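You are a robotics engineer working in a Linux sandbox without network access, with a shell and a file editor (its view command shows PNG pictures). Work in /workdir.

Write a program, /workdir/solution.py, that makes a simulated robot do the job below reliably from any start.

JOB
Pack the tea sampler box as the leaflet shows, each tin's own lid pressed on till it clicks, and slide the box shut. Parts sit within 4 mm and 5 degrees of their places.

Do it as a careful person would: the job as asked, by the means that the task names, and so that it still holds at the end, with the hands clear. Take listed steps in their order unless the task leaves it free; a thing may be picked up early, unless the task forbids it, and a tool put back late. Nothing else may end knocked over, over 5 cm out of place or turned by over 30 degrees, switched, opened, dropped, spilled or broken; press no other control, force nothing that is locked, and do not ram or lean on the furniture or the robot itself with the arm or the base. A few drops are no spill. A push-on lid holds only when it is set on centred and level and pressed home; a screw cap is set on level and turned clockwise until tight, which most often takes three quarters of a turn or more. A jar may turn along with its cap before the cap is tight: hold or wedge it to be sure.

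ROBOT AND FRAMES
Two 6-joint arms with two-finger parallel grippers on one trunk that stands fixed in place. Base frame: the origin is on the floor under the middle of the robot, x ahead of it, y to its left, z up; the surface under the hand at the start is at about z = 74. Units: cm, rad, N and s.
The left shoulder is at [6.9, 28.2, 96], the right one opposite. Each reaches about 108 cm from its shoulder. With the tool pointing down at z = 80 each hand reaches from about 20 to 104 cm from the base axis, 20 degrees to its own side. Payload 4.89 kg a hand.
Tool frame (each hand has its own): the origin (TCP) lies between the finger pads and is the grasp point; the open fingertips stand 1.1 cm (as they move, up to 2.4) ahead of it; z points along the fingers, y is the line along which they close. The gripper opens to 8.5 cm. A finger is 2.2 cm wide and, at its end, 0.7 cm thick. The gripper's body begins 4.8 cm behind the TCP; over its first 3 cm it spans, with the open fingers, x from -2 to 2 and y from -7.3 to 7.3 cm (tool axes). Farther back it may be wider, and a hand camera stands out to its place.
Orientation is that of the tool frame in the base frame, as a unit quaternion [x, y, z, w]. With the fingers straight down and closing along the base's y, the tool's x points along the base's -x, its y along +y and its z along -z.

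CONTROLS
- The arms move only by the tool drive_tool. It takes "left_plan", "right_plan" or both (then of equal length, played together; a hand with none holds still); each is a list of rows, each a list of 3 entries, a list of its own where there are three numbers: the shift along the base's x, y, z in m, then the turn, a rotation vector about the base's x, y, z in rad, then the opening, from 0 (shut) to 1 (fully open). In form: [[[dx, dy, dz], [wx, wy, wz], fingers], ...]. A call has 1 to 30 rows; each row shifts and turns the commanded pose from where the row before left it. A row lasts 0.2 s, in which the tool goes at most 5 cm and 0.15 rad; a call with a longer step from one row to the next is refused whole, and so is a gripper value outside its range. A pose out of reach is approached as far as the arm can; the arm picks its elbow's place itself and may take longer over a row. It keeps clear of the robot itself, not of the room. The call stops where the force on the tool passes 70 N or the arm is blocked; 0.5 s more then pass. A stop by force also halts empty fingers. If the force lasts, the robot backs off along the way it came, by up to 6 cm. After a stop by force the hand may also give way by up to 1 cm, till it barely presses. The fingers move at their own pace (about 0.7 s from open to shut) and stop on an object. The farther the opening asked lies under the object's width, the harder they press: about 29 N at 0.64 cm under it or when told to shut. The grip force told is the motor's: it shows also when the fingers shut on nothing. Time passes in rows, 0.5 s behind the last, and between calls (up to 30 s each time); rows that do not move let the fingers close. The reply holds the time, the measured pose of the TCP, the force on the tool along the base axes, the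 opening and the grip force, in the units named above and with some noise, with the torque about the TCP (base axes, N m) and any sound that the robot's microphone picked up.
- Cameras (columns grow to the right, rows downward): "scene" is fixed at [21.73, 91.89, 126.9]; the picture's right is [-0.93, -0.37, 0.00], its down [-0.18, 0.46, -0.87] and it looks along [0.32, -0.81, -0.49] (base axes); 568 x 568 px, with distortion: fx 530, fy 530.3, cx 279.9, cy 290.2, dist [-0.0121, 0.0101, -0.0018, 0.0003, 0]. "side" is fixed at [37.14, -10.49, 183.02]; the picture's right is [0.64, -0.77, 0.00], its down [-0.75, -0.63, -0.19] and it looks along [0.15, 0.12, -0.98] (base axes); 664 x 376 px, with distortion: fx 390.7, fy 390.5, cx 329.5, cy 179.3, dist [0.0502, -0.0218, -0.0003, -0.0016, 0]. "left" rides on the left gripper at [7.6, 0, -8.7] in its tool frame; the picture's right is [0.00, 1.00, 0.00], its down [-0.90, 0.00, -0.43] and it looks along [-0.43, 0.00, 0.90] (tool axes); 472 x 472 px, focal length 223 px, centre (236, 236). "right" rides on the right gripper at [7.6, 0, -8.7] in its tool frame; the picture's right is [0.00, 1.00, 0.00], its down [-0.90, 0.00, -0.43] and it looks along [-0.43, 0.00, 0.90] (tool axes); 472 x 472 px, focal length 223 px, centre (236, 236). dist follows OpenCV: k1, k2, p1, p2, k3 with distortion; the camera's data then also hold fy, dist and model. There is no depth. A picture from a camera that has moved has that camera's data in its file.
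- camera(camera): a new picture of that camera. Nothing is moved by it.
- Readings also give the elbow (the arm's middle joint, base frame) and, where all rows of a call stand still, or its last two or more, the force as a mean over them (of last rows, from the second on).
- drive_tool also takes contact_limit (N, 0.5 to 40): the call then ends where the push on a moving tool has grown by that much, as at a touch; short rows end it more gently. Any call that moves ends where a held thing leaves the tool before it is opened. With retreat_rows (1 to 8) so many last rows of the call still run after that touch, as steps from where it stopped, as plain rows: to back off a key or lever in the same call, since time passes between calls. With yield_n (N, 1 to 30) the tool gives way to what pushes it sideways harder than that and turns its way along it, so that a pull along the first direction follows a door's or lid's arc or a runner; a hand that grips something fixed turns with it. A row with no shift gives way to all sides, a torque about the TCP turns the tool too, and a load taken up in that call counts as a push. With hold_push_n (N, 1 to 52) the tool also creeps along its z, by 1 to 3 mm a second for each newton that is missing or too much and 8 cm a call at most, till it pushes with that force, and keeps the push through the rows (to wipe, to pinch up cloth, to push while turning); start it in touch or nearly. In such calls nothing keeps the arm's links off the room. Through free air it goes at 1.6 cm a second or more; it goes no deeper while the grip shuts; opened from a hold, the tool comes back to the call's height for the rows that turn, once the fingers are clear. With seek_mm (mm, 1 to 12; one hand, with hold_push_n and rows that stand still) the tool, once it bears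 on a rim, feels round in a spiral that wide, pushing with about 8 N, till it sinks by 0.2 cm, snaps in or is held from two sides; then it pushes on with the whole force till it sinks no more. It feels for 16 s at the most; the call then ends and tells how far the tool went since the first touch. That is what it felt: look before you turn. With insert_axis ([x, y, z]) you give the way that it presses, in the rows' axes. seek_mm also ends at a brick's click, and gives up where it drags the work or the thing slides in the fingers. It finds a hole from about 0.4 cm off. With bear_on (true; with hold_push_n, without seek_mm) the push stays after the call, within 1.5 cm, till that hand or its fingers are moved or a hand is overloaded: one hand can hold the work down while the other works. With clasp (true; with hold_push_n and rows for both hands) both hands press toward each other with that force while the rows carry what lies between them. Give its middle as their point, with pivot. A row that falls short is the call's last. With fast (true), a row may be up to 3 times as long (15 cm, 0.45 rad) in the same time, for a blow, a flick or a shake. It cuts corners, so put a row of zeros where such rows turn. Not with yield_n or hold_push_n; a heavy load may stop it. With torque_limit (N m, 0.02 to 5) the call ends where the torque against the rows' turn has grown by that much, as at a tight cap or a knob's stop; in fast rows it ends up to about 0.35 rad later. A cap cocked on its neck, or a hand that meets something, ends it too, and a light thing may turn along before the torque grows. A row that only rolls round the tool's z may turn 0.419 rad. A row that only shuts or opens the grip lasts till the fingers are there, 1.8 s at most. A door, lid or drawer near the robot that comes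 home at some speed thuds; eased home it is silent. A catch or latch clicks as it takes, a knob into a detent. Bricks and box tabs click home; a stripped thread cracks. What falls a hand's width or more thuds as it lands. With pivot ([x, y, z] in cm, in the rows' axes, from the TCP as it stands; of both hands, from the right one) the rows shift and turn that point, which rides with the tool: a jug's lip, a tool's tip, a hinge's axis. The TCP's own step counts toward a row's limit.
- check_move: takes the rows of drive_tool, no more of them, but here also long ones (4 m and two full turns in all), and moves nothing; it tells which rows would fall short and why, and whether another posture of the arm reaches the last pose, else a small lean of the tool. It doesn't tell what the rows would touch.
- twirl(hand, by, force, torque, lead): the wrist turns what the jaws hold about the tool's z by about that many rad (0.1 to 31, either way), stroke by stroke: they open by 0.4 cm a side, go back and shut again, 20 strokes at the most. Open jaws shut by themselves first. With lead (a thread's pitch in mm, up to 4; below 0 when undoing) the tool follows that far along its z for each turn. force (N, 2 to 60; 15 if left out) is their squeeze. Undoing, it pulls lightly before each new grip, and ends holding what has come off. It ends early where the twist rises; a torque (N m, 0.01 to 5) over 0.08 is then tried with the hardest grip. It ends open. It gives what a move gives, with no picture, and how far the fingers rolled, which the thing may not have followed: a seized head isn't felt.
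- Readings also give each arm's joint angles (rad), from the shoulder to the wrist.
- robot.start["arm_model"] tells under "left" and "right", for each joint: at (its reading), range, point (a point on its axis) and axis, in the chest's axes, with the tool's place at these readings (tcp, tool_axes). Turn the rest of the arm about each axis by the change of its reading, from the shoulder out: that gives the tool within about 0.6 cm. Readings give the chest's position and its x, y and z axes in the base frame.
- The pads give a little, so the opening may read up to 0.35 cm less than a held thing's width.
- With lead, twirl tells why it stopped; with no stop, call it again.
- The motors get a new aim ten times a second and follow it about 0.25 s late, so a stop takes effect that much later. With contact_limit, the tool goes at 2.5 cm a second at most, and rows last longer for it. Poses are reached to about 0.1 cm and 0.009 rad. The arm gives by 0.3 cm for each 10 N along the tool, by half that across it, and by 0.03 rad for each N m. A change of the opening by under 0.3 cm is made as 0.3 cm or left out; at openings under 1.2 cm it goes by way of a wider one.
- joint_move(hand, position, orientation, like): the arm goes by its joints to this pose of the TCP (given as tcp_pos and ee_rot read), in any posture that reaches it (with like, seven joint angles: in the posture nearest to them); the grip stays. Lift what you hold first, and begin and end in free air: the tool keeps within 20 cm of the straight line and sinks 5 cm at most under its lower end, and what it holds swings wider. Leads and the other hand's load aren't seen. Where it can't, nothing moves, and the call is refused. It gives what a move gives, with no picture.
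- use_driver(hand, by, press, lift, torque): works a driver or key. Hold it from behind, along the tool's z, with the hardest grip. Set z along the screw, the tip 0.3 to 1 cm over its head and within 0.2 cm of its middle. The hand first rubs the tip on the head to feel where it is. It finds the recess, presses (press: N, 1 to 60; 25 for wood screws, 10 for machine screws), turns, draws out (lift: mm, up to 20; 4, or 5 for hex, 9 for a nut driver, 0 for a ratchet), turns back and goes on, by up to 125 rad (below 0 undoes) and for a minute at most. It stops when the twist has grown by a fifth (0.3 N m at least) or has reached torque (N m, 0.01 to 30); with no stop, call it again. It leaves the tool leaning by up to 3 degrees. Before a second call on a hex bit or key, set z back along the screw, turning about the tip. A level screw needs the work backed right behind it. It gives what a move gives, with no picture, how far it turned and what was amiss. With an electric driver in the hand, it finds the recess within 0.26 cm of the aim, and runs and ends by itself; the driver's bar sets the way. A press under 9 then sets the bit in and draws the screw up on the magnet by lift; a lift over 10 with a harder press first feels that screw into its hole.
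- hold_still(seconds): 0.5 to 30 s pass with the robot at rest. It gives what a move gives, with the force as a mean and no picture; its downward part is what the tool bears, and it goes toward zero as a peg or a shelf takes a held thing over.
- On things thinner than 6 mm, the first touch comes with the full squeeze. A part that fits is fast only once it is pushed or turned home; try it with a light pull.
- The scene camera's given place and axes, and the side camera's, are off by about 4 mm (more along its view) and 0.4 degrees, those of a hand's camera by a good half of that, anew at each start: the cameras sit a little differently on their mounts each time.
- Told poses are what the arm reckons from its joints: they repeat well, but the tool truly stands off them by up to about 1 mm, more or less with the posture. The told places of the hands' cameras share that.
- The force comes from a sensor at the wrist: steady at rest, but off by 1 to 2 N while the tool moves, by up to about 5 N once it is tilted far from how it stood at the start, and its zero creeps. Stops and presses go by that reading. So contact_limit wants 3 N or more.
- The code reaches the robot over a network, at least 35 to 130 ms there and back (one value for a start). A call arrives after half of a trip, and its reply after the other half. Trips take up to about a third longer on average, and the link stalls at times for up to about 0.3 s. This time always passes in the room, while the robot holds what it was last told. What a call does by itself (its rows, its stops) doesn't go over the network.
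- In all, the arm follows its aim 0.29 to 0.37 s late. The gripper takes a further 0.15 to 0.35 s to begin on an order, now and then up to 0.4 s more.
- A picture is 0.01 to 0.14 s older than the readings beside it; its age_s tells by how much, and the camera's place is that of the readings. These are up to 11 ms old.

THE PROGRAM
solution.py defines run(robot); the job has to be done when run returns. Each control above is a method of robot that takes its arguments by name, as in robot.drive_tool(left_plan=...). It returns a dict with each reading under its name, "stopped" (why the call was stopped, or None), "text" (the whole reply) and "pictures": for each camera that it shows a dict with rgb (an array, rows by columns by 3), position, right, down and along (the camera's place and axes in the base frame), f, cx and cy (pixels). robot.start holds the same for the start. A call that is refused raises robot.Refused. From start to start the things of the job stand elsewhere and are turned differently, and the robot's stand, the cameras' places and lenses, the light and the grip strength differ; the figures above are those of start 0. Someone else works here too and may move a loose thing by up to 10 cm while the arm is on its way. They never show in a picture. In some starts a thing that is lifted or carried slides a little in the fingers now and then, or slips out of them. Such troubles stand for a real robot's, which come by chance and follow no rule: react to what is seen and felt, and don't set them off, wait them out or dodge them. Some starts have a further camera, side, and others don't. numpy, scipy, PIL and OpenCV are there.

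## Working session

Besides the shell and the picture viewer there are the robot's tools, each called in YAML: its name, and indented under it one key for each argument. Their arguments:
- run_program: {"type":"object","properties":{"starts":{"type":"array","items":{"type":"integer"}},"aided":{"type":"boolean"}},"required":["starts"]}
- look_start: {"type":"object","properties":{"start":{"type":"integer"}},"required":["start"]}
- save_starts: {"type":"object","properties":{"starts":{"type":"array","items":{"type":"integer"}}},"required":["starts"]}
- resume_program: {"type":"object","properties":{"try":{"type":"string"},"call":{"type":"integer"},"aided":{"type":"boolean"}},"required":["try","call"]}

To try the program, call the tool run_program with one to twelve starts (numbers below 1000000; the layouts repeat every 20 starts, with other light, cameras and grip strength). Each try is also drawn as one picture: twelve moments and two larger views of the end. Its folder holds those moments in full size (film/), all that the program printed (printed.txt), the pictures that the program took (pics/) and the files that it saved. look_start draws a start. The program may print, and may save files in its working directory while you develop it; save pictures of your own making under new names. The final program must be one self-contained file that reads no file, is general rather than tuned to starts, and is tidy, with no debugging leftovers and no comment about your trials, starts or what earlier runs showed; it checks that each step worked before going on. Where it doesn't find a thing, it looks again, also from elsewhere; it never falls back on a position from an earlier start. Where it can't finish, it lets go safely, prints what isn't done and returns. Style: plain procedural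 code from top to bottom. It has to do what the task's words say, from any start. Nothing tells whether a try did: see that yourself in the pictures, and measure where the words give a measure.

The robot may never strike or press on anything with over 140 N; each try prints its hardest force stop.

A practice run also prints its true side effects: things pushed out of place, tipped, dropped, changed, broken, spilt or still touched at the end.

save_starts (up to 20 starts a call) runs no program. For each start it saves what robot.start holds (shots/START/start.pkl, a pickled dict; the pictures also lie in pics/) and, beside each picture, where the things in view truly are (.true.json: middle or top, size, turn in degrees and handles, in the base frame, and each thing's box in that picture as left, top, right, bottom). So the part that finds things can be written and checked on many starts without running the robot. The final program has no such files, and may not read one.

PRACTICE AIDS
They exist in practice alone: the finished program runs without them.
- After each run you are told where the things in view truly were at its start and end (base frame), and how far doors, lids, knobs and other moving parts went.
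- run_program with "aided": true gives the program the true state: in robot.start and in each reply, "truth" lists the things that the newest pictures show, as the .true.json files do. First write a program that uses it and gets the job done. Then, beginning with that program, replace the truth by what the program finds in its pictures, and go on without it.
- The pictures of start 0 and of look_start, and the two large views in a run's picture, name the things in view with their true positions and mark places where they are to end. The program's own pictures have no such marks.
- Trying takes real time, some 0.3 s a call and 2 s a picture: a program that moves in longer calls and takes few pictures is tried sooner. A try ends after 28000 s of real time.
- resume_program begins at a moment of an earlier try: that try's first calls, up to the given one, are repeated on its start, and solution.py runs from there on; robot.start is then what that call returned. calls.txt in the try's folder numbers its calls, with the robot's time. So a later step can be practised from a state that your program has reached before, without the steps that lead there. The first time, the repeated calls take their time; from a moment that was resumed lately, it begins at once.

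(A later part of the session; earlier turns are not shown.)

```bash
cd /workdir; cat src/e_search.py
```

```text
# ---------------------------------------------------------------- finding things

def clear_at(job, view, at):
    """1 for the pixels (a 2-d array of them) that lie in the picture and clear of the fingers."""
    coarse = np.stack(np.meshgrid(*[np.arange(0, len(view.rgb), 4.0)] * 2), -1)
    rays = np.dstack([(coarse - view.centre) / view.f, np.ones(coarse.shape[:2])])
    clear = in_sight(job, view, apply(eye(job, view), 30 * rays.reshape(-1, 3))).reshape(coarse.shape[:2])
    return cv2.remap(np.uint8(clear), at[..., 0] / 4, at[..., 1] / 4, cv2.INTER_NEAREST)


def from_above(job, view, xs, ys, z):
    """The picture laid onto a level grid at height z, and where on it the view is clear."""
    camera = eye(job, view)
    points = apply(inverse(camera), np.stack(np.broadcast_arrays(xs[:, None], ys[None, :], z), -1))
    at = pixels(view, points).astype(np.float32)
    blur = 0.4 * view.f * (xs[1] - xs[0]) / (camera[2, 3] - z)
    return sample(cv2.GaussianBlur(view.rgb, (0, 0), blur), at), clear_at(job, view, at)


def edge_map(job, views, xs, ys, z):
    """The edges at height z on which the views agree, as complex numbers with twice the edge's direction."""
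    total, count = 0, 0
    for view in views:
        image, clear = from_above(job, view, xs, ys, z)
        along_x, along_y = np.gradient(image, axis=(0, 1))
        field = -((along_x + 1j * along_y) ** 2).sum(2)
        total, count = total + clear * field / (np.abs(field) + 60), count + clear
    return gaussian_filter(total / (count + 0.2), 1.0).astype(np.complex64)


def search(job, views, thing, area, count, turn=360.0):
    """The likeliest poses of a thing that stands on the table within an area (x0, x1, y0, y1), with their scores."""
    table = job.table[views[0].hand]
    edges = thing.edges[(np.abs(thing.edges[:, 5]) < 0.5) & (thing.edges[:, 2] > 0.2) & (thing.edges[:, 6] != THIN_LINE)]
    edges = edges[::1 + len(edges) // 120]
    places, ways, levels = edges[:, 0] + 1j * edges[:, 1], edges[:, 3] + 1j * edges[:, 4], np.round(2 * edges[:, 2]) / 2
    pad = int(4 * np.abs(places).max()) + 2
    xs, ys = (np.arange(low - pad / 4, high + pad / 4, 0.25) for low, high in (area[:2], area[2:]))
    maps = {level: edge_map(job, views, xs, ys, table + edges[levels == level, 2].mean()) for level in set(levels)}
    yaws = np.linspace(0, turn, max(1, int(np.radians(turn) * pad / 3)), endpoint=False)
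    scores = []
    for spin in np.exp(1j * np.radians(yaws)):
        cells = np.round(4 * np.c_[(spin * places).real, (spin * places).imag]).astype(int)
        scores.append(sum((maps[level][pad + i:i - pad:2, pad + j:j - pad:2] * np.complex64(np.conj(spin * way) ** 2)).real
                          for (i, j), way, level in zip(cells, ways, levels)) / len(edges))
    scores = np.array(scores)
    peaks = np.argwhere((scores == maximum_filter(scores, (7, 9, 9), mode=("wrap", "nearest", "nearest"))) & (scores > 0.05))
    peaks = sorted(peaks, key=lambda peak: -scores[tuple(peak)])[:count]
    return [(frame(xs[pad + 2 * i], ys[pad + 2 * j], table, yaws[k]), scores[k, i, j]) for k, i, j in peaks]


def best_fit(job, views, thing, area, turn=360.0):
    """The pose of a thing within an area, and how sure it is (0 to 1)."""
    best = None, 0.0
    for pose, score in search(job, views, thing, area, 3, turn):
        pose, support = fit(job, views, thing, pose, [0.5, 0.5, 0, 0, 0, 0.05 * (turn > 0)])
        best = max(best, (pose, (score + support) / 2), key=itemgetter(1))
    return best


def around(pose, reach):
    x, y = pose[:2, 3]
    return x - reach, x + reach, y - reach, y + reach


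def colours_at(job, view, points):
    points = points[in_sight(job, view, points)]
    return sample(view.rgb, pixels(view, apply(inverse(eye(job, view)), points))[None])[0] if len(points) else points


def tint(job, views, pose, z):
    """The colour on top of a round thing in the view with the least glare, and the share of it that glare leaves."""
    points = apply(pose, np.vstack([circle(radius, z, 12)[:, :3] for radius in (0.6, 1.0, 1.4)]))
    seen = [colours_at(job, view, points) / job.grey[view.hand] for view in views]
    colours = [np.median(colours, 0) for colours in seen if len(colours) > 0.6 * len(points)] or [np.ones(3)]
    colour = min(colours, key=min) + 0.03
    return np.log(colour[[0, 2]] / colour[1]), min(1.0, (0.62 / colour.min()) ** 2)


def mismatch(name, colour, strength):
    """How far a colour is from that of the named tin or cap; another one's is about 1 away."""
    return np.linalg.norm(colour - strength * np.array(COLOURS[name])) / (0.25 if name.endswith("tin") else 0.9)


def over_box(job, pose):
    x, y, _ = np.abs(apply(inverse(job.box), pose[:3, 3]))
    return x < 12.5 and y < 7.5


def find_round_things(job, views, names):
    """Shares out the round things in the views among the named tins and caps."""
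    spots = []
    for kind, thing, z in (("tin", TIN, TIN_HEIGHT - 0.5), ("cap", CAP, CAP_HEIGHT)):
        for pose, score in search(job, views, thing, WORK_AREA, 40, 0.0):
            if score > 0.33 and not over_box(job, pose):
                spot = next((spot for spot in spots if any(apart(pose, seen[0]) < 3.5 for seen in spot.values())), None)
                if spot is None:
                    spots.append(spot := {})
                spot.setdefault(kind, (pose, score, *tint(job, views, pose, z)))
    costs = np.zeros((len(names), len(spots) + len(names)))
    for row, name in enumerate(names):
        for column, spot in enumerate(spots):
            if name[-3:] in spot:
                _, score, colour, strength = spot[name[-3:]]
                least = 0.25 if name.endswith("tin") else 0.42
                costs[row, column] = min(0.0, least - score + 0.4 * mismatch(name, colour, strength) ** 2)
    return {names[row]: spots[column][names[row][-3:]][0]
            for row, column in zip(*linear_sum_assignment(costs)) if costs[row, column] < 0}


def find_loose_things(job, views):
    """Updates the places of the loose parts that stand upright on the table or in the rack. Returns their names."""
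    found = find_round_things(job, views, [name for name in job.loose if name in COLOURS])
    racked = [name for name in DIVIDERS if name in job.loose and (job.rack is None or name not in job.lost)]
    if racked:
        rack, sure = best_fit(job, views, rack_shape(racked), WORK_AREA if job.rack is None else around(job.rack, 12))
        if sure > 0.5:
            job.rack = rack
            found.update({name: rack @ rack_place(name) for name in racked})
    for name in {"scoop", "sliding lid"} & set(job.loose):
        pose, sure = best_fit(job, views, PARTS[name].seen, WORK_AREA)
        if sure > 0.5 and not over_box(job, pose):
            found[name] = pose
    job.loose.update(found)
    return set(found)


def find_box(job, views, area):
    """Once parts hide the marks on its floor, the box's ends are told apart by how it stood before."""
    pose, sure = best_fit(job, views, EMPTY_BOX if job.box is None else FILLED_BOX, area)
    if sure > 0.5:
        turned = job.box is not None and abs(wrap(yaw_of(pose) - yaw_of(job.box))) > 90
        job.box = pose @ frame(yaw=180.0 * turned)
    return sure > 0.5


def overview(job, hand, shift):
    """Pictures of this hand's half of the table."""
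    park(job, OTHER[hand])
    job.fingers[hand] = FULL_OPENING
    return [look(job, hand, tool_at(x + shift, SIDE[hand] * (y - shift), job.table[hand] + 35.0))
            for x, y in ((78, 24), (64, 33), (50, 20), (37, 32))]


def table_colour(job, views):
    points = np.array([(x, y, job.table[views[0].hand]) for x in range(45, 75, 2) for y in range(-35, 36, 2)])
    return np.median(np.vstack([colours_at(job, view, points) for view in views]), 0)


def survey(job, shifts):
    """Finds the box, the leaflet and the loose parts, looking again from elsewhere while one is missing."""
    views = []
    for shift in shifts:
        for hand in HANDS:
            own = overview(job, hand, shift)
            if hand not in job.grey:
                calibrate_on_fingers(job, hand, own)
                job.grey[hand] = table_colour(job, own)
            views += own
        if not find_box(job, views, WORK_AREA):
            continue
        leaflet, sure = best_fit(job, views, LEAFLET, (job.box[0, 3], WORK_AREA[1], -45, 45))
        job.leaflet = leaflet if sure > 0.5 else job.leaflet
        job.lost = set(job.loose) - find_loose_things(job, views)
        if not job.lost:
            break
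    if job.box is None:
        raise Trouble("cannot find the box")


def calibrate(job, hand):
    park(job, OTHER[hand])
    centre = apply(job.box, (0, 0, 3.0))
    for turn in (0, 30):
        views = [look(job, hand, viewpoint(centre, height, yaw + turn)) for height, yaw in ((36, 0), (24, 80), (24, -80), (22, 0))]
        if find_box(job, views[:1], around(job.box, 12)) and calibrate_on_box(job, hand, views) > 0.7:
            return
        centre = apply(job.box, (0, 0, 3.0))
    raise Trouble("cannot measure the box")


def refind_box(job, views, covers=()):
    """Follows the small shifts of the box, as this hand reckons its place. Returns whether it is still there."""
    box = raised(job.box, job.table[views[0].hand] - job.box[2, 3])
    offsets = [frame(x, y) for x, y in ((0.6, 0), (-0.6, 0), (0, 0.6), (0, -0.6))]
    box, support = fit_widely(job, views, FILLED_BOX, box, [0.5, 0.5, 0, 0, 0, 0.03], offsets, covers)
    if support > 0.55:
        job.box = box
    return support > 0.55


# ---------------------------------------------------------------- finding a part that lies askew

VOXEL = 0.25


def paint_in(job, view, name):
    """How much each pixel has a colour of this tin or cap: that of the paint, which both share, or that of the tea."""
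    colours = view.rgb / job.grey[view.hand] + 0.03
    hues = np.log(colours[..., ::2] / colours[..., 1:2]) @ (1, 1j)
    ratios = np.array([hues / complex(*COLOURS[key]) for key in (name, name[:-3] + "cap")])
    return np.float32(np.clip(1.3 * ratios.real, 0, 1) * np.exp(-(np.angle(ratios) / 0.5) ** 2)).max(0)


def edge_field(job, views, corner, size, known):
    """For each cell of a block of space, a matrix M such that d M d tells how well the views agree on an edge along d,
    and how well they agree on the part's paint. Cells on known things are left empty, cells inside speak against edges."""
    points = corner + VOXEL * np.indices(size, np.float32).reshape(3, -1).T
    field, paint, count = np.zeros((len(points), 3, 3), np.float32), 0.0, 0.5
    for view in views:
        camera = eye(job, view)
        local = apply(inverse(camera), points).astype(np.float32)
        at = pixels(view, local).astype(np.float32).reshape(size[0], -1, 2)
        along_y, along_x = np.gradient(cv2.GaussianBlur(view.rgb, (0, 0), 0.6), axis=(0, 1))
        doubled = ((along_x + 1j * along_y) ** 2).sum(2)
        doubled /= np.abs(doubled) + 30
        doubled = (sample(np.float32(doubled.real), at) + 1j * sample(np.float32(doubled.imag), at)).ravel()
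        cos, sin, clear = np.cos(np.angle(doubled) / 2), np.sin(np.angle(doubled) / 2), clear_at(job, view, at).ravel()
        normal = unit(np.c_[cos, sin, -(cos * local[:, 0] + sin * local[:, 1]) / local[:, 2]])
        for sign, vectors in ((1, np.cross(normal, unit(local))), (-1, normal)):
            vectors = np.float32(vectors @ camera[:3, :3].T * np.sqrt(np.abs(doubled) * clear)[:, None])
            field += sign * vectors[:, :, None] * vectors[:, None, :]
        paint = paint + clear * sample(view.paint, at).ravel()
        count = count + clear
    field, paint = field / np.float32(np.maximum(count, 3))[:, None, None], paint / np.maximum(count, 3)
    for (margin, value), (pose, thing) in product(((0.25, 0.0), (-0.15, -0.5)), known):
        local = apply(inverse(pose), points)
        near = np.flatnonzero(((local > corners_of(thing).min(0) - 0.3) & (local < corners_of(thing).max(0) + 0.3)).all(1))
        for block in thing.blocks:
            inside = near[((local[near] > block[0::2] - margin) & (local[near] < block[1::2] + margin)).all(1)]
            field[inside], paint[inside] = value * np.eye(3), 0.0
    return SimpleNamespace(corner=corner, edges=field.reshape(*size, 3, 3), paint=paint.reshape(size))


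def pose_scores(field, edges, marks, turns, places):
    """How well the field bears out edges and marks of paint, for many poses at once. The upper ones count most."""
    scores = []
    for first in range(0, len(turns), 5000):
        turned = np.float32(turns[first:first + 5000].as_matrix()).transpose(0, 2, 1)
        points, ways = np.float32(np.vstack([edges[:, :3], marks[:, :3]])) @ turned, np.float32(edges[:, 3:6]) @ turned
        cells = np.round((points + places[first:first + 5000, None] - field.corner) / VOXEL).astype(int)
        inside = ((cells >= 0) & (cells < field.paint.shape)).all(2)
        on_edges, on_marks = np.split((cells * inside[..., None]).transpose(2, 0, 1), [len(edges)], axis=2)
        values = np.hstack([np.einsum("pei,peij,pej->pe", ways, field.edges[tuple(on_edges)], ways),
                            (field.paint[tuple(on_marks)] - 0.3) * marks[:, 3]])
        scores.append((values * inside * np.clip(1 + points[..., 2] / 2, 0.2, 1.5) - (cells[..., 2] < -2)).mean(1))
    return np.concatenate(scores)


def spread_out(places, scores, size, each):
    """The indices of the best few in each cube of this size, the best first."""
    order = np.argsort(-scores)
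    _, cubes = np.unique(np.floor(places[order] / size) @ (1e6, 1e3, 1), return_inverse=True)
    by_cube = np.argsort(cubes, kind="stable")
    ranks = np.arange(len(order)) - np.searchsorted(cubes[by_cube], cubes[by_cube])
    return order[np.sort(by_cube[ranks < each])]


def likely_poses(field, part, count):
    """Lays the part's edges at random onto the strongest edges in the field, then improves the best of those poses."""
    chance = np.random.default_rng(0)
    edges = part.whole.edges[chance.permutation(len(part.whole.edges))[:70]] - [*part.middle, 0, 0, 0, 0]
    marks = PAINT.get(part.kind, np.zeros((0, 4))) - [*part.middle, 0]
    cells = np.argwhere(((field.edges ** 2).sum((3, 4)) > 0.05) & (field.paint > 0))
    if len(cells) < 30:
        return []
    strengths, ways = np.linalg.eigh(field.edges[tuple(cells.T)])
    promise = strengths[:, 2] * np.minimum(gaussian_filter(field.paint, 4)[tuple(cells.T)], 0.25)
    seeds = chance.choice(spread_out(cells, promise, 8, 40)[:2500], 200000)
    own, seen = edges[chance.integers(len(edges), size=len(seeds))], ways[seeds, :, 2]
    turns = (Rotation.from_rotvec(seen * chance.uniform(-np.pi, np.pi, (len(seeds), 1)))
             * Rotation.from_rotvec(np.pi * unit(own[:, 3:6] + seen * chance.choice((-1, 1), (len(seeds), 1)))))
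    places = field.corner + VOXEL * cells[seeds] - turns.apply(own[:, :3])
    best = spread_out(places, pose_scores(field, edges, marks, turns, places), 1.0, 8)[:600]
    turns, places, size = turns[best], places[best], np.abs(edges[:, :3]).max()
    scores = pose_scores(field, edges, marks, turns, places)
    for scatter in np.linspace(0.3, 0.04, 150):
        tried_turns = Rotation.from_rotvec(chance.normal(0, scatter / size, places.shape)) * turns
        tried_places = places + chance.normal(0, 0.7 * scatter, places.shape)
        tried = pose_scores(field, edges, marks, tried_turns, tried_places)
        better = tried > scores
        turns = Rotation.from_quat(np.where(better[:, None], tried_turns.as_quat(), turns.as_quat()))
        places[better], scores[better] = tried_places[better], tried[better]
    return [nudge(np.r_[places[index], turns[index].as_rotvec()]) for index in spread_out(places, scores, 1.0, 1)[:count]]


def paint_share(job, views, name, pose, covers):
    """How much of a tin or cap at this pose shows its paint where it should."""
    marks = PAINT[name[-3:]]
    points, found = apply(pose, marks[marks[:, 3] > 0, :3]), [np.zeros(5)]
    for view in views:
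        seen = in_sight(job, view, points, [(pose, PARTS[name].whole), *covers])
        found.append(sample(view.paint, pixels(view, apply(inverse(eye(job, view)), points))[None])[0][seen])
    return np.concatenate(found).mean()


def laid_flat(name, pose, level):
    """The nearest pose in which the part rests on a level surface, and which of its axes then points up."""
    part, up = PARTS[name], pose[2, :3]
    pose = pose @ frame(yaw=np.degrees(np.arctan2(up[1], up[0])) * (name in COLOURS))
    axis = np.abs(pose[2, :3]).argmax()
    upright, middle = pose[:3, axis] * np.sign(pose[2, axis]), apply(pose, part.middle)
    pose = nudge([0, 0, 0, *np.pi * unit(upright + (0, 0, 1))]) @ nudge([0, 0, 0, *np.pi * upright]) @ pose
    shift = middle - apply(pose, part.middle)
    return frame(*shift[:2], level - apply(pose, corners_of(part.seen))[:, 2].min()) @ pose, np.eye(3)[axis]


def weigh(job, views, name, pose, known, up=None):
    """Fits a part near a pose, freely or as resting with its axis up. Returns how believable the result is, and its pose.
    It should show its edges and its paint, and neither hover nor reach into other things."""
    part, table = PARTS[name], job.table[views[0].hand]
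    spread = [0.3, 0.3, 0.3, 0.1, 0.1, 0.1] if up is None else np.r_[0.3 - 0.27 * up, 0.003 + 0.1 * up]
    pose, support = fit(job, views, part.whole, pose, spread, (3, 2, 1.5), known)
    seen = np.mean([len(edges_in_sight(job, view, part.whole, pose, known)) for view in views]) / len(part.whole.edges)
    paint = paint_share(job, views, name, pose, known) if name in COLOURS else 1.0
    points = apply(pose, np.vstack([part.whole.edges[:, :3], part.middle]))
    neighbour = gap(points, known)
    room = min(neighbour, points[:, 2].min() - table)
    doubt = max(0.0, abs(room) - 0.3) / 2 + (up is None) * (0.02 + 0.06 * (neighbour > 0.4)) + 3 * max(0.0, 0.12 - paint)
    return 2 * (support - 0.5) * seen + min(paint, 0.5) / 2 - doubt, pose


def find_askew(job, views, name, place):
    """How believable the best pose is for a part that lies anyhow near a place, and that pose."""
    part, table = PARTS[name], job.table[views[0].hand]
    known = [(pose, thing) for pose, thing in things(job, name) if apart(pose, place) < 36]
    for view in views:
        view.paint = paint_in(job, view, name) if name in COLOURS else np.ones(view.rgb.shape[:2], np.float32)
    field = edge_field(job, views, np.array([place[0, 3] - 14, place[1, 3] - 14, table + 0.3]), (112, 112, 44), known)
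    poses = [middle @ frame(*-part.middle) for middle in likely_poses(field, part, 20)]
    poses += [pose for pose, _ in search(job, views, part.seen, around(place, 12), 4, 360.0 * (name not in COLOURS))]
    trials = [weigh(job, views, name, pose, known) for pose in poses]
    flips = [frame(*part.middle, pitch=pitch, roll=roll) @ frame(*-part.middle)
             for pitch in (0, 180) for roll in (0, 180)[:1 if name in COLOURS else 2]]
    for (_, pose), flip in product(sorted(trials, key=itemgetter(0))[-4:], flips):
        trials.append(weigh(job, views, name, pose @ flip, known))
        pose, up = laid_flat(name, trials[-1][1], table + FLOOR * over_box(job, pose))
        trials.append(weigh(job, views, name, pose, known, up))
    return max(trials, key=itemgetter(0), default=(0.0, None))


def look_around(job, place):
    """Close views of a place from all sides, steep and slanting by turns."""
    hand = hand_for(job, place)
    point, job.fingers[hand] = (*place[:2, 3], job.table[hand] + 2), FULL_OPENING
    ahead = -wrist_angle(hand, tool_at(*point))
    tools = [viewpoint(point, height, ahead + turn, slant)
             for turn, (height, slant) in zip(np.linspace(-150, 150, 8), cycle([(23, 14), (19, 32)]))]
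    return [look(job, hand, tool) for tool in tools if leaflet_gap(job, apply(tool, bulk(job, hand))) > 2]


def relocate(job, name):
    """Looks over the whole table, then closely wherever the part may be."""
    last = job.loose[name]
    survey(job, [0.0])
    places = [frame(x, y) for x in (42, 60, 78) for y in range(-45, 46, 18)]
    places.sort(key=lambda place: apart(place, job.box if last is None else last))
    best = 0.0, None
    for place in [job.loose[name]] * (name not in job.lost) + [last] * (last is not None) + places:
        views = look_around(job, place)
        if len(views) >= 3:
            refind_box(job, views)
            best = max(best, find_askew(job, views, name, place), key=itemgetter(0))
        if best[0] > 0.36:
            break
    if best[0] < 0.25:
        raise Trouble(f"cannot find the {name}")
    job.loose[name] = best[1]
    job.lost.discard(name)
```

```bash
cd /workdir; cat src/f_grip.py src/h_run.py
```

```text
# ---------------------------------------------------------------- picking up

def strain(hand, tool):
    """Grows as the wrist and the arm come near to their limits and as the tool leans."""
    angle, spare = posture(hand, tool)
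    return max(0.0, abs(angle) - 145) / 10 + abs(angle) / 2000 + max(0.0, 10 - spare) / 4 + tilt_of(tool @ DOWN) / 100


def ease_of(job, hand, name, tool, width):
    """How easily the hand takes a part of this width at this pose, and the opening to come with. None if it can't."""
    others, own = things(job, name), [(job.loose[name], PARTS[name].seen)]
    shut = apply(tool, hand_shape(width).edges[:, :3])
    if (tilt_of(tool @ DOWN) > 50 or not within_reach(hand, tool) or shut[:, 2].min() < job.table[hand] + 0.03
            or gap(shut, others, 0.1) < 0.02):
        return None
    choices = []
    for wide in (width + 1.5, width + 1.0, width + 0.5):
        points = apply(tool, hand_shape(wide).edges[:, :3])
        room, play_room = gap(points - 0.3 * tool[:3, 2], others, 1.5), gap(points, own, 1.0)
        if play_room > 0.1 and room > 0.02:
            choices.append((min(room, play_room) + 0.3 * room - strain(hand, tool), wide))
        if room > play_room > 0.5:
            break
    return max(choices, default=None)


def best_seat(job, hand, name, hold):
    """The seat that is easiest to reach with this hold, and what it costs."""
    def cost(seat):
        tool = job.box @ seat @ hold
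        return strain(hand, tool) + max(0.0, 2.0 - leaflet_gap(job, apply(tool, hand_shape(FULL_OPENING).edges[::3, :3])))

    seat = min(PARTS[name].seats, key=cost)
    return seat, cost(seat) + 2.0 * (hold[2, 3] - PARTS[name].holds[0][2, 3])


def choose_hold(job, hand, name):
    """The easiest hold from which a part can be put in, as its spin, the hold and the opening; None if there is none."""
    choices = []
    for hold in PARTS[name].holds:
        cost = best_seat(job, hand, name, hold)[1]
        for spin in PARTS[name].spins:
            ease = ease_of(job, hand, name, job.loose[name] @ frame(yaw=spin) @ hold, PARTS[name].width)
            if ease:
                choices.append((ease[0] - cost, frame(yaw=spin), hold, ease[1]))
    return max(choices, key=itemgetter(0))[1:] if choices else None


def spot(job, hand, name, level):
    """Measures a part that stands at this level, close to where it was seen last."""
    view, part, pose = take(job, hand), PARTS[name], job.loose[name]
    pose = frame(*pose[:2, 3], job.table[hand] + level, yaw_of(pose))
    offsets = [frame(x, y) for x, y in ((0.4, 0), (-0.4, 0), (0, 0.4), (0, -0.4))] + [frame(yaw=180)] * (part.kind == "long")
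    pose, support = fit_widely(job, [view], part.seen, pose, [0.5, 0.5, 0, 0, 0, 0.05 * (name not in COLOURS)], offsets,
                               [(job.box, FILLED_BOX)])
    if support < 0.6:
        raise Trouble(f"the {name} is not where it was")
    turned = abs(wrap(yaw_of(pose) - yaw_of(job.loose[name]))) > 90
    job.loose[name] = pose
    return turned


def grasp(job, hand, name, hold, width):
    """Closes the fingers on a part, coming in along them. The pads centre it and turn it flat against themselves."""
    goal = job.loose[name] @ hold
    settle(job, hand, backed(goal, 2.0), 0.08)
    if feel(job, hand, goal, limit=5.0) < 0.2:
        x, _, z, _, pitch, _ = twist(tool_pose(job, hand), goal)
        wide, found = job.fingers[hand], set_fingers(job, hand, width - 0.8)
        if abs(found - width + 0.05) < 0.3 and found > 0.4 * width:
            del job.loose[name]
            job.grips[hand] = SimpleNamespace(name=name, hand=hand, width=found, pose=nudge([x, 0, z, 0, pitch, 0]) @ inverse(hold))
            return job.grips[hand]
        set_fingers(job, hand, wide)
    play(job, hand, route(job, hand, [backed(goal, 5.0)], 1.5))
    raise Trouble(f"the fingers missed the {name}")


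def fetch(job, name):
    """Takes a part in a hold from which it can be put in. Returns the grip."""
    part, pose = PARTS[name], job.loose[name]
    hand = hand_for(job, job.box @ frame(30.0) if part.kind == "lid" else pose)
    choice = choose_hold(job, hand, name)
    if choice is None:
        return fetch_askew(job, hand_for(job, pose), name)
    spin, hold, job.fingers[hand] = choice
    job.loose[name], level = pose @ spin, FLOOR * (name in DIVIDERS)
    travel(job, hand, backed(job.loose[name] @ hold, 6.0))
    if tilt_of(pose) < 4 and abs(pose[2, 3] - job.table[hand] - level) < 0.3 and not over_box(job, pose):
        if spot(job, hand, name, level):
            return fetch(job, name)
    grip = grasp(job, hand, name, hold, part.width)
    grip.seat = best_seat(job, hand, name, hold)[0]
    if name in DIVIDERS:
        feel(job, hand, backed(job.aim[hand], 1.6), limit=10.0)
    return grip


def pinches_on(job, hand, name):
    """All ways to take a part as it lies, the easiest first, as their ease, the hold, the width and the opening."""
    pose, found = job.loose[name], []
    for (point, axis, width), sign in product(PARTS[name].pinches, (1, -1)):
        across = sign * pose[:3, :3] @ axis
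        if abs(across[2]) < 0.75:
            down, upright = unit(across[2] * across - (0, 0, 1)), frame(*apply(pose, point))
            upright[:3, :3] = np.c_[np.cross(across, down), across, down]
            for swing, depth in product((0, -20, 20, -40, 40), (0.14, 0.4, 0.9)):
                tool = backed(upright @ frame(pitch=swing), tip_length(width) - depth)
                ease = ease_of(job, hand, name, tool, width)
                if ease:
                    found.append((ease[0] + depth, inverse(pose) @ tool, width, ease[1]))
    return sorted(found, key=lambda pinch: -pinch[0])


def free_spot(job, name, hands):
    """A place on the table with room around it, in easy reach of these hands."""
    others = things(job, name)
    spots = [np.array([x, y, job.box[2, 3] + 1]) for x in range(44, 72, 3) for y in range(-39, 40, 3)]
    spots = [point for point in spots if all(posture(hand, tool_at(*point[:2], point[2] + 15))[1] > 14 for hand in hands)]
    return max(spots, key=lambda point: gap(point[None], others, 11.0) - 0.05 * abs(point[1]) - 0.02 * point[0])


def meeting_pose(giver, name, pinch, hold, point):
    """Where a part is passed on above a point: both tools lean alike, each from its own side, their cameras high."""
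    across = SIDE[giver] * unit(hold[:3, 2] - pinch[:3, 2])
    up = 0.1 * (pinch[:3, 0] + hold[:3, 0]) - pinch[:3, 2] - hold[:3, 2]
    up, turn = unit(up - (up @ across) * across), np.eye(4)
    turn[:3, :3] = np.cross(across, up), across, up
    lean = max(tilt_of(turn @ tool @ DOWN) for tool in (pinch, hold))
    return frame(*point[:2], point[2] + CLEAR_HEIGHT + 2 + max(0.0, lean - 50) / 3) @ turn @ frame(*-PARTS[name].middle)


def plan_handover(job, giver, name, pinches):
    """The best pinch from which the other hand can take over, with that hand's hold, its spin and the meeting pose."""
    part, taker, point, plans = PARTS[name], OTHER[giver], free_spot(job, name, HANDS), []
    taking = hand_shape(part.width + 1.8)
    holds = [(hold, best_seat(job, taker, name, hold)[1]) for hold in part.holds if hold[2, 3] == part.holds[0][2, 3]]
    for pinch, (hold, cost), spin in product(pinches[:80], holds, part.spins):
        ease, first, width, _ = pinch
        second, giving = frame(yaw=spin) @ hold, hand_shape(width + 1.0)
        if first[:3, 2] @ second[:3, 2] < 0.6:
            room = min(gap(apply(second, taking.edges[::2, :3]), [(first, giving)], 1.5),
                       gap(apply(first, giving.edges[::2, :3]), [(second, taking)], 1.5))
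            if room > 0.3:
                meeting = meeting_pose(giver, name, first, second, point)
                strains = strain(giver, meeting @ first) + strain(taker, meeting @ second)
                plans.append((ease + room - cost - strains, pinch, hold, frame(yaw=spin), meeting))
    return max(plans, key=itemgetter(0))[1:] if plans else None


def fetch_askew(job, giver, name):
    """Takes a part as it lies and passes it to the other hand the right way round. Returns that hand's grip."""
    pinches, taker = pinches_on(job, giver, name), OTHER[giver]
    if not pinches:
        raise Trouble(f"the fingers cannot get at the {name}")
    pinch, hold, spin, meeting = plan_handover(job, giver, name, pinches) or (pinches[0], None, None, None)
    _, first, width, job.fingers[giver] = pinch
    travel(job, giver, backed(job.loose[name] @ first, 6.0))
    given = grasp(job, giver, name, first, width)
    feel(job, giver, backed(job.aim[giver], 1.5), limit=10.0)
    if hold is None:
        raise Trouble(f"the {name} has to be laid down and taken again")
    travel(job, giver, meeting @ inverse(given.pose))
    job.loose[name], job.fingers[taker] = tool_pose(job, giver) @ given.pose @ spin, PARTS[name].width + 1.8
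    travel(job, taker, backed(job.loose[name] @ hold, 8.0))
    grip = grasp(job, taker, name, hold, PARTS[name].width)
    grip.seat, job.grips[giver] = best_seat(job, taker, name, hold)[0], None
    let_go(job, giver, 1.0)
    move(job, giver, backed(job.aim[giver], 6.0))
    park(job, giver)
    return grip


def carry_aside(job, hand):
    """Brings what the hand holds to just above a free place on the table."""
    grip, tool = job.grips[hand], job.aim[hand]
    park(job, OTHER[hand])
    if tilt_of(tool @ DOWN) > 30:
        tool = tool_at(*tool[:3, 3], heading(tool))
    shift = free_spot(job, grip.name, [hand])[:2] - apply(tool @ grip.pose, PARTS[grip.name].middle)[:2]
    travel(job, hand, frame(*shift, job.table[hand] + 2.0 - apply(tool, bulk(job, hand))[:, 2].min()) @ tool)


def free_hands(job):
    """Sets down what the hands hold."""
    for hand in HANDS:
        if job.grips[hand]:
            attempt(job, carry_aside, hand)
        if job.grips[hand]:
            feel(job, hand, raised(job.aim[hand], job.table[hand] - apply(job.aim[hand], bulk(job, hand))[:, 2].min()))
            let_go(job, hand, 1.0)


# ---------------------------------------------------------------- the job

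INSERTS = {"long": insert_long_divider, "short": insert_short_divider, "tin": insert_tin, "cap": insert_cap,
           "scoop": insert_scoop, "lid": insert_lid}


def put_in(job, grip):
    kind = PARTS[grip.name].kind
    for _ in range(3):
        if kind != "lid":
            present(job, grip)
        if INSERTS[kind](job, grip):
            let_go(job, grip.hand, 1.2 if grip.name in DIVIDERS else 0.45)
            look_over(job, grip.hand, grip.name)
            return
    raise Trouble(f"the {grip.name} does not go in")


def pack(job, name):
    """Brings one part to its seat. If it slips, is moved or ends up askew, it is looked for and taken again."""
    for _ in range(8):
        if name in job.lost:
            relocate(job, name)
        try:
            if not in_place(job, name):
                put_in(job, fetch(job, name))
            if not in_place(job, name):
                raise Trouble(f"the {name} does not sit right")
            if PARTS[name].kind == "cap":
                press_cap(job, name)
            job.packed[name] = inverse(job.box) @ job.loose.pop(name)
            return
        except Trouble as trouble:
            print(f"Trying again: {trouble}.")
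            job.lost.add(name)
            attempt(job, free_hands)
    raise Trouble(f"cannot pack the {name}")


def attempt(job, step, *details):
    """Does a step whose failure must not end the job."""
    try:
        step(job, *details)
    except (Trouble, job.robot.Refused) as trouble:
        print(f"Going on although {trouble}.")


def shut_box(job):
    turn = turn_for_lid(job)
    if turn:
        turn_box(job, turn)
    pack(job, "sliding lid")
    if abs(turn) > 20:
        turn_box(job, -turn)


def begin(robot):
    job = SimpleNamespace(robot=robot, now=robot.start, clicked=False, box=None, rack=None, leaflet=None, grey={},
                          table=dict.fromkeys(HANDS, 74.0), fingers=dict.fromkeys(HANDS, FULL_OPENING),
                          grips=dict.fromkeys(HANDS), parked=dict.fromkeys(HANDS, False),
                          loose=dict.fromkeys(ORDER), lost=set(ORDER), packed={})
    job.aim = {hand: tool_pose(job, hand) for hand in HANDS}
    job.told_mount = {hand: inverse(job.aim[hand]) @ camera_pose(robot.start["pictures"][hand]) for hand in HANDS}
    job.mount = dict(job.told_mount)
    return job


def run(robot):
    job = begin(robot)
    try:
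        survey(job, [0.0, -6.0, 5.0])
        for hand in HANDS:
            calibrate(job, hand)
        for name in ORDER[:-1]:
            pack(job, name)
        shut_box(job)
    except (Trouble, robot.Refused) as trouble:
        print(f"Giving up: {trouble}.")
        attempt(job, free_hands)
    for hand in HANDS:
        attempt(job, park, hand)
    missing = [name for name in ORDER if name not in job.packed]
    print("Not packed: " + ", ".join(missing) + "." if missing else "The box is packed and shut.")
```

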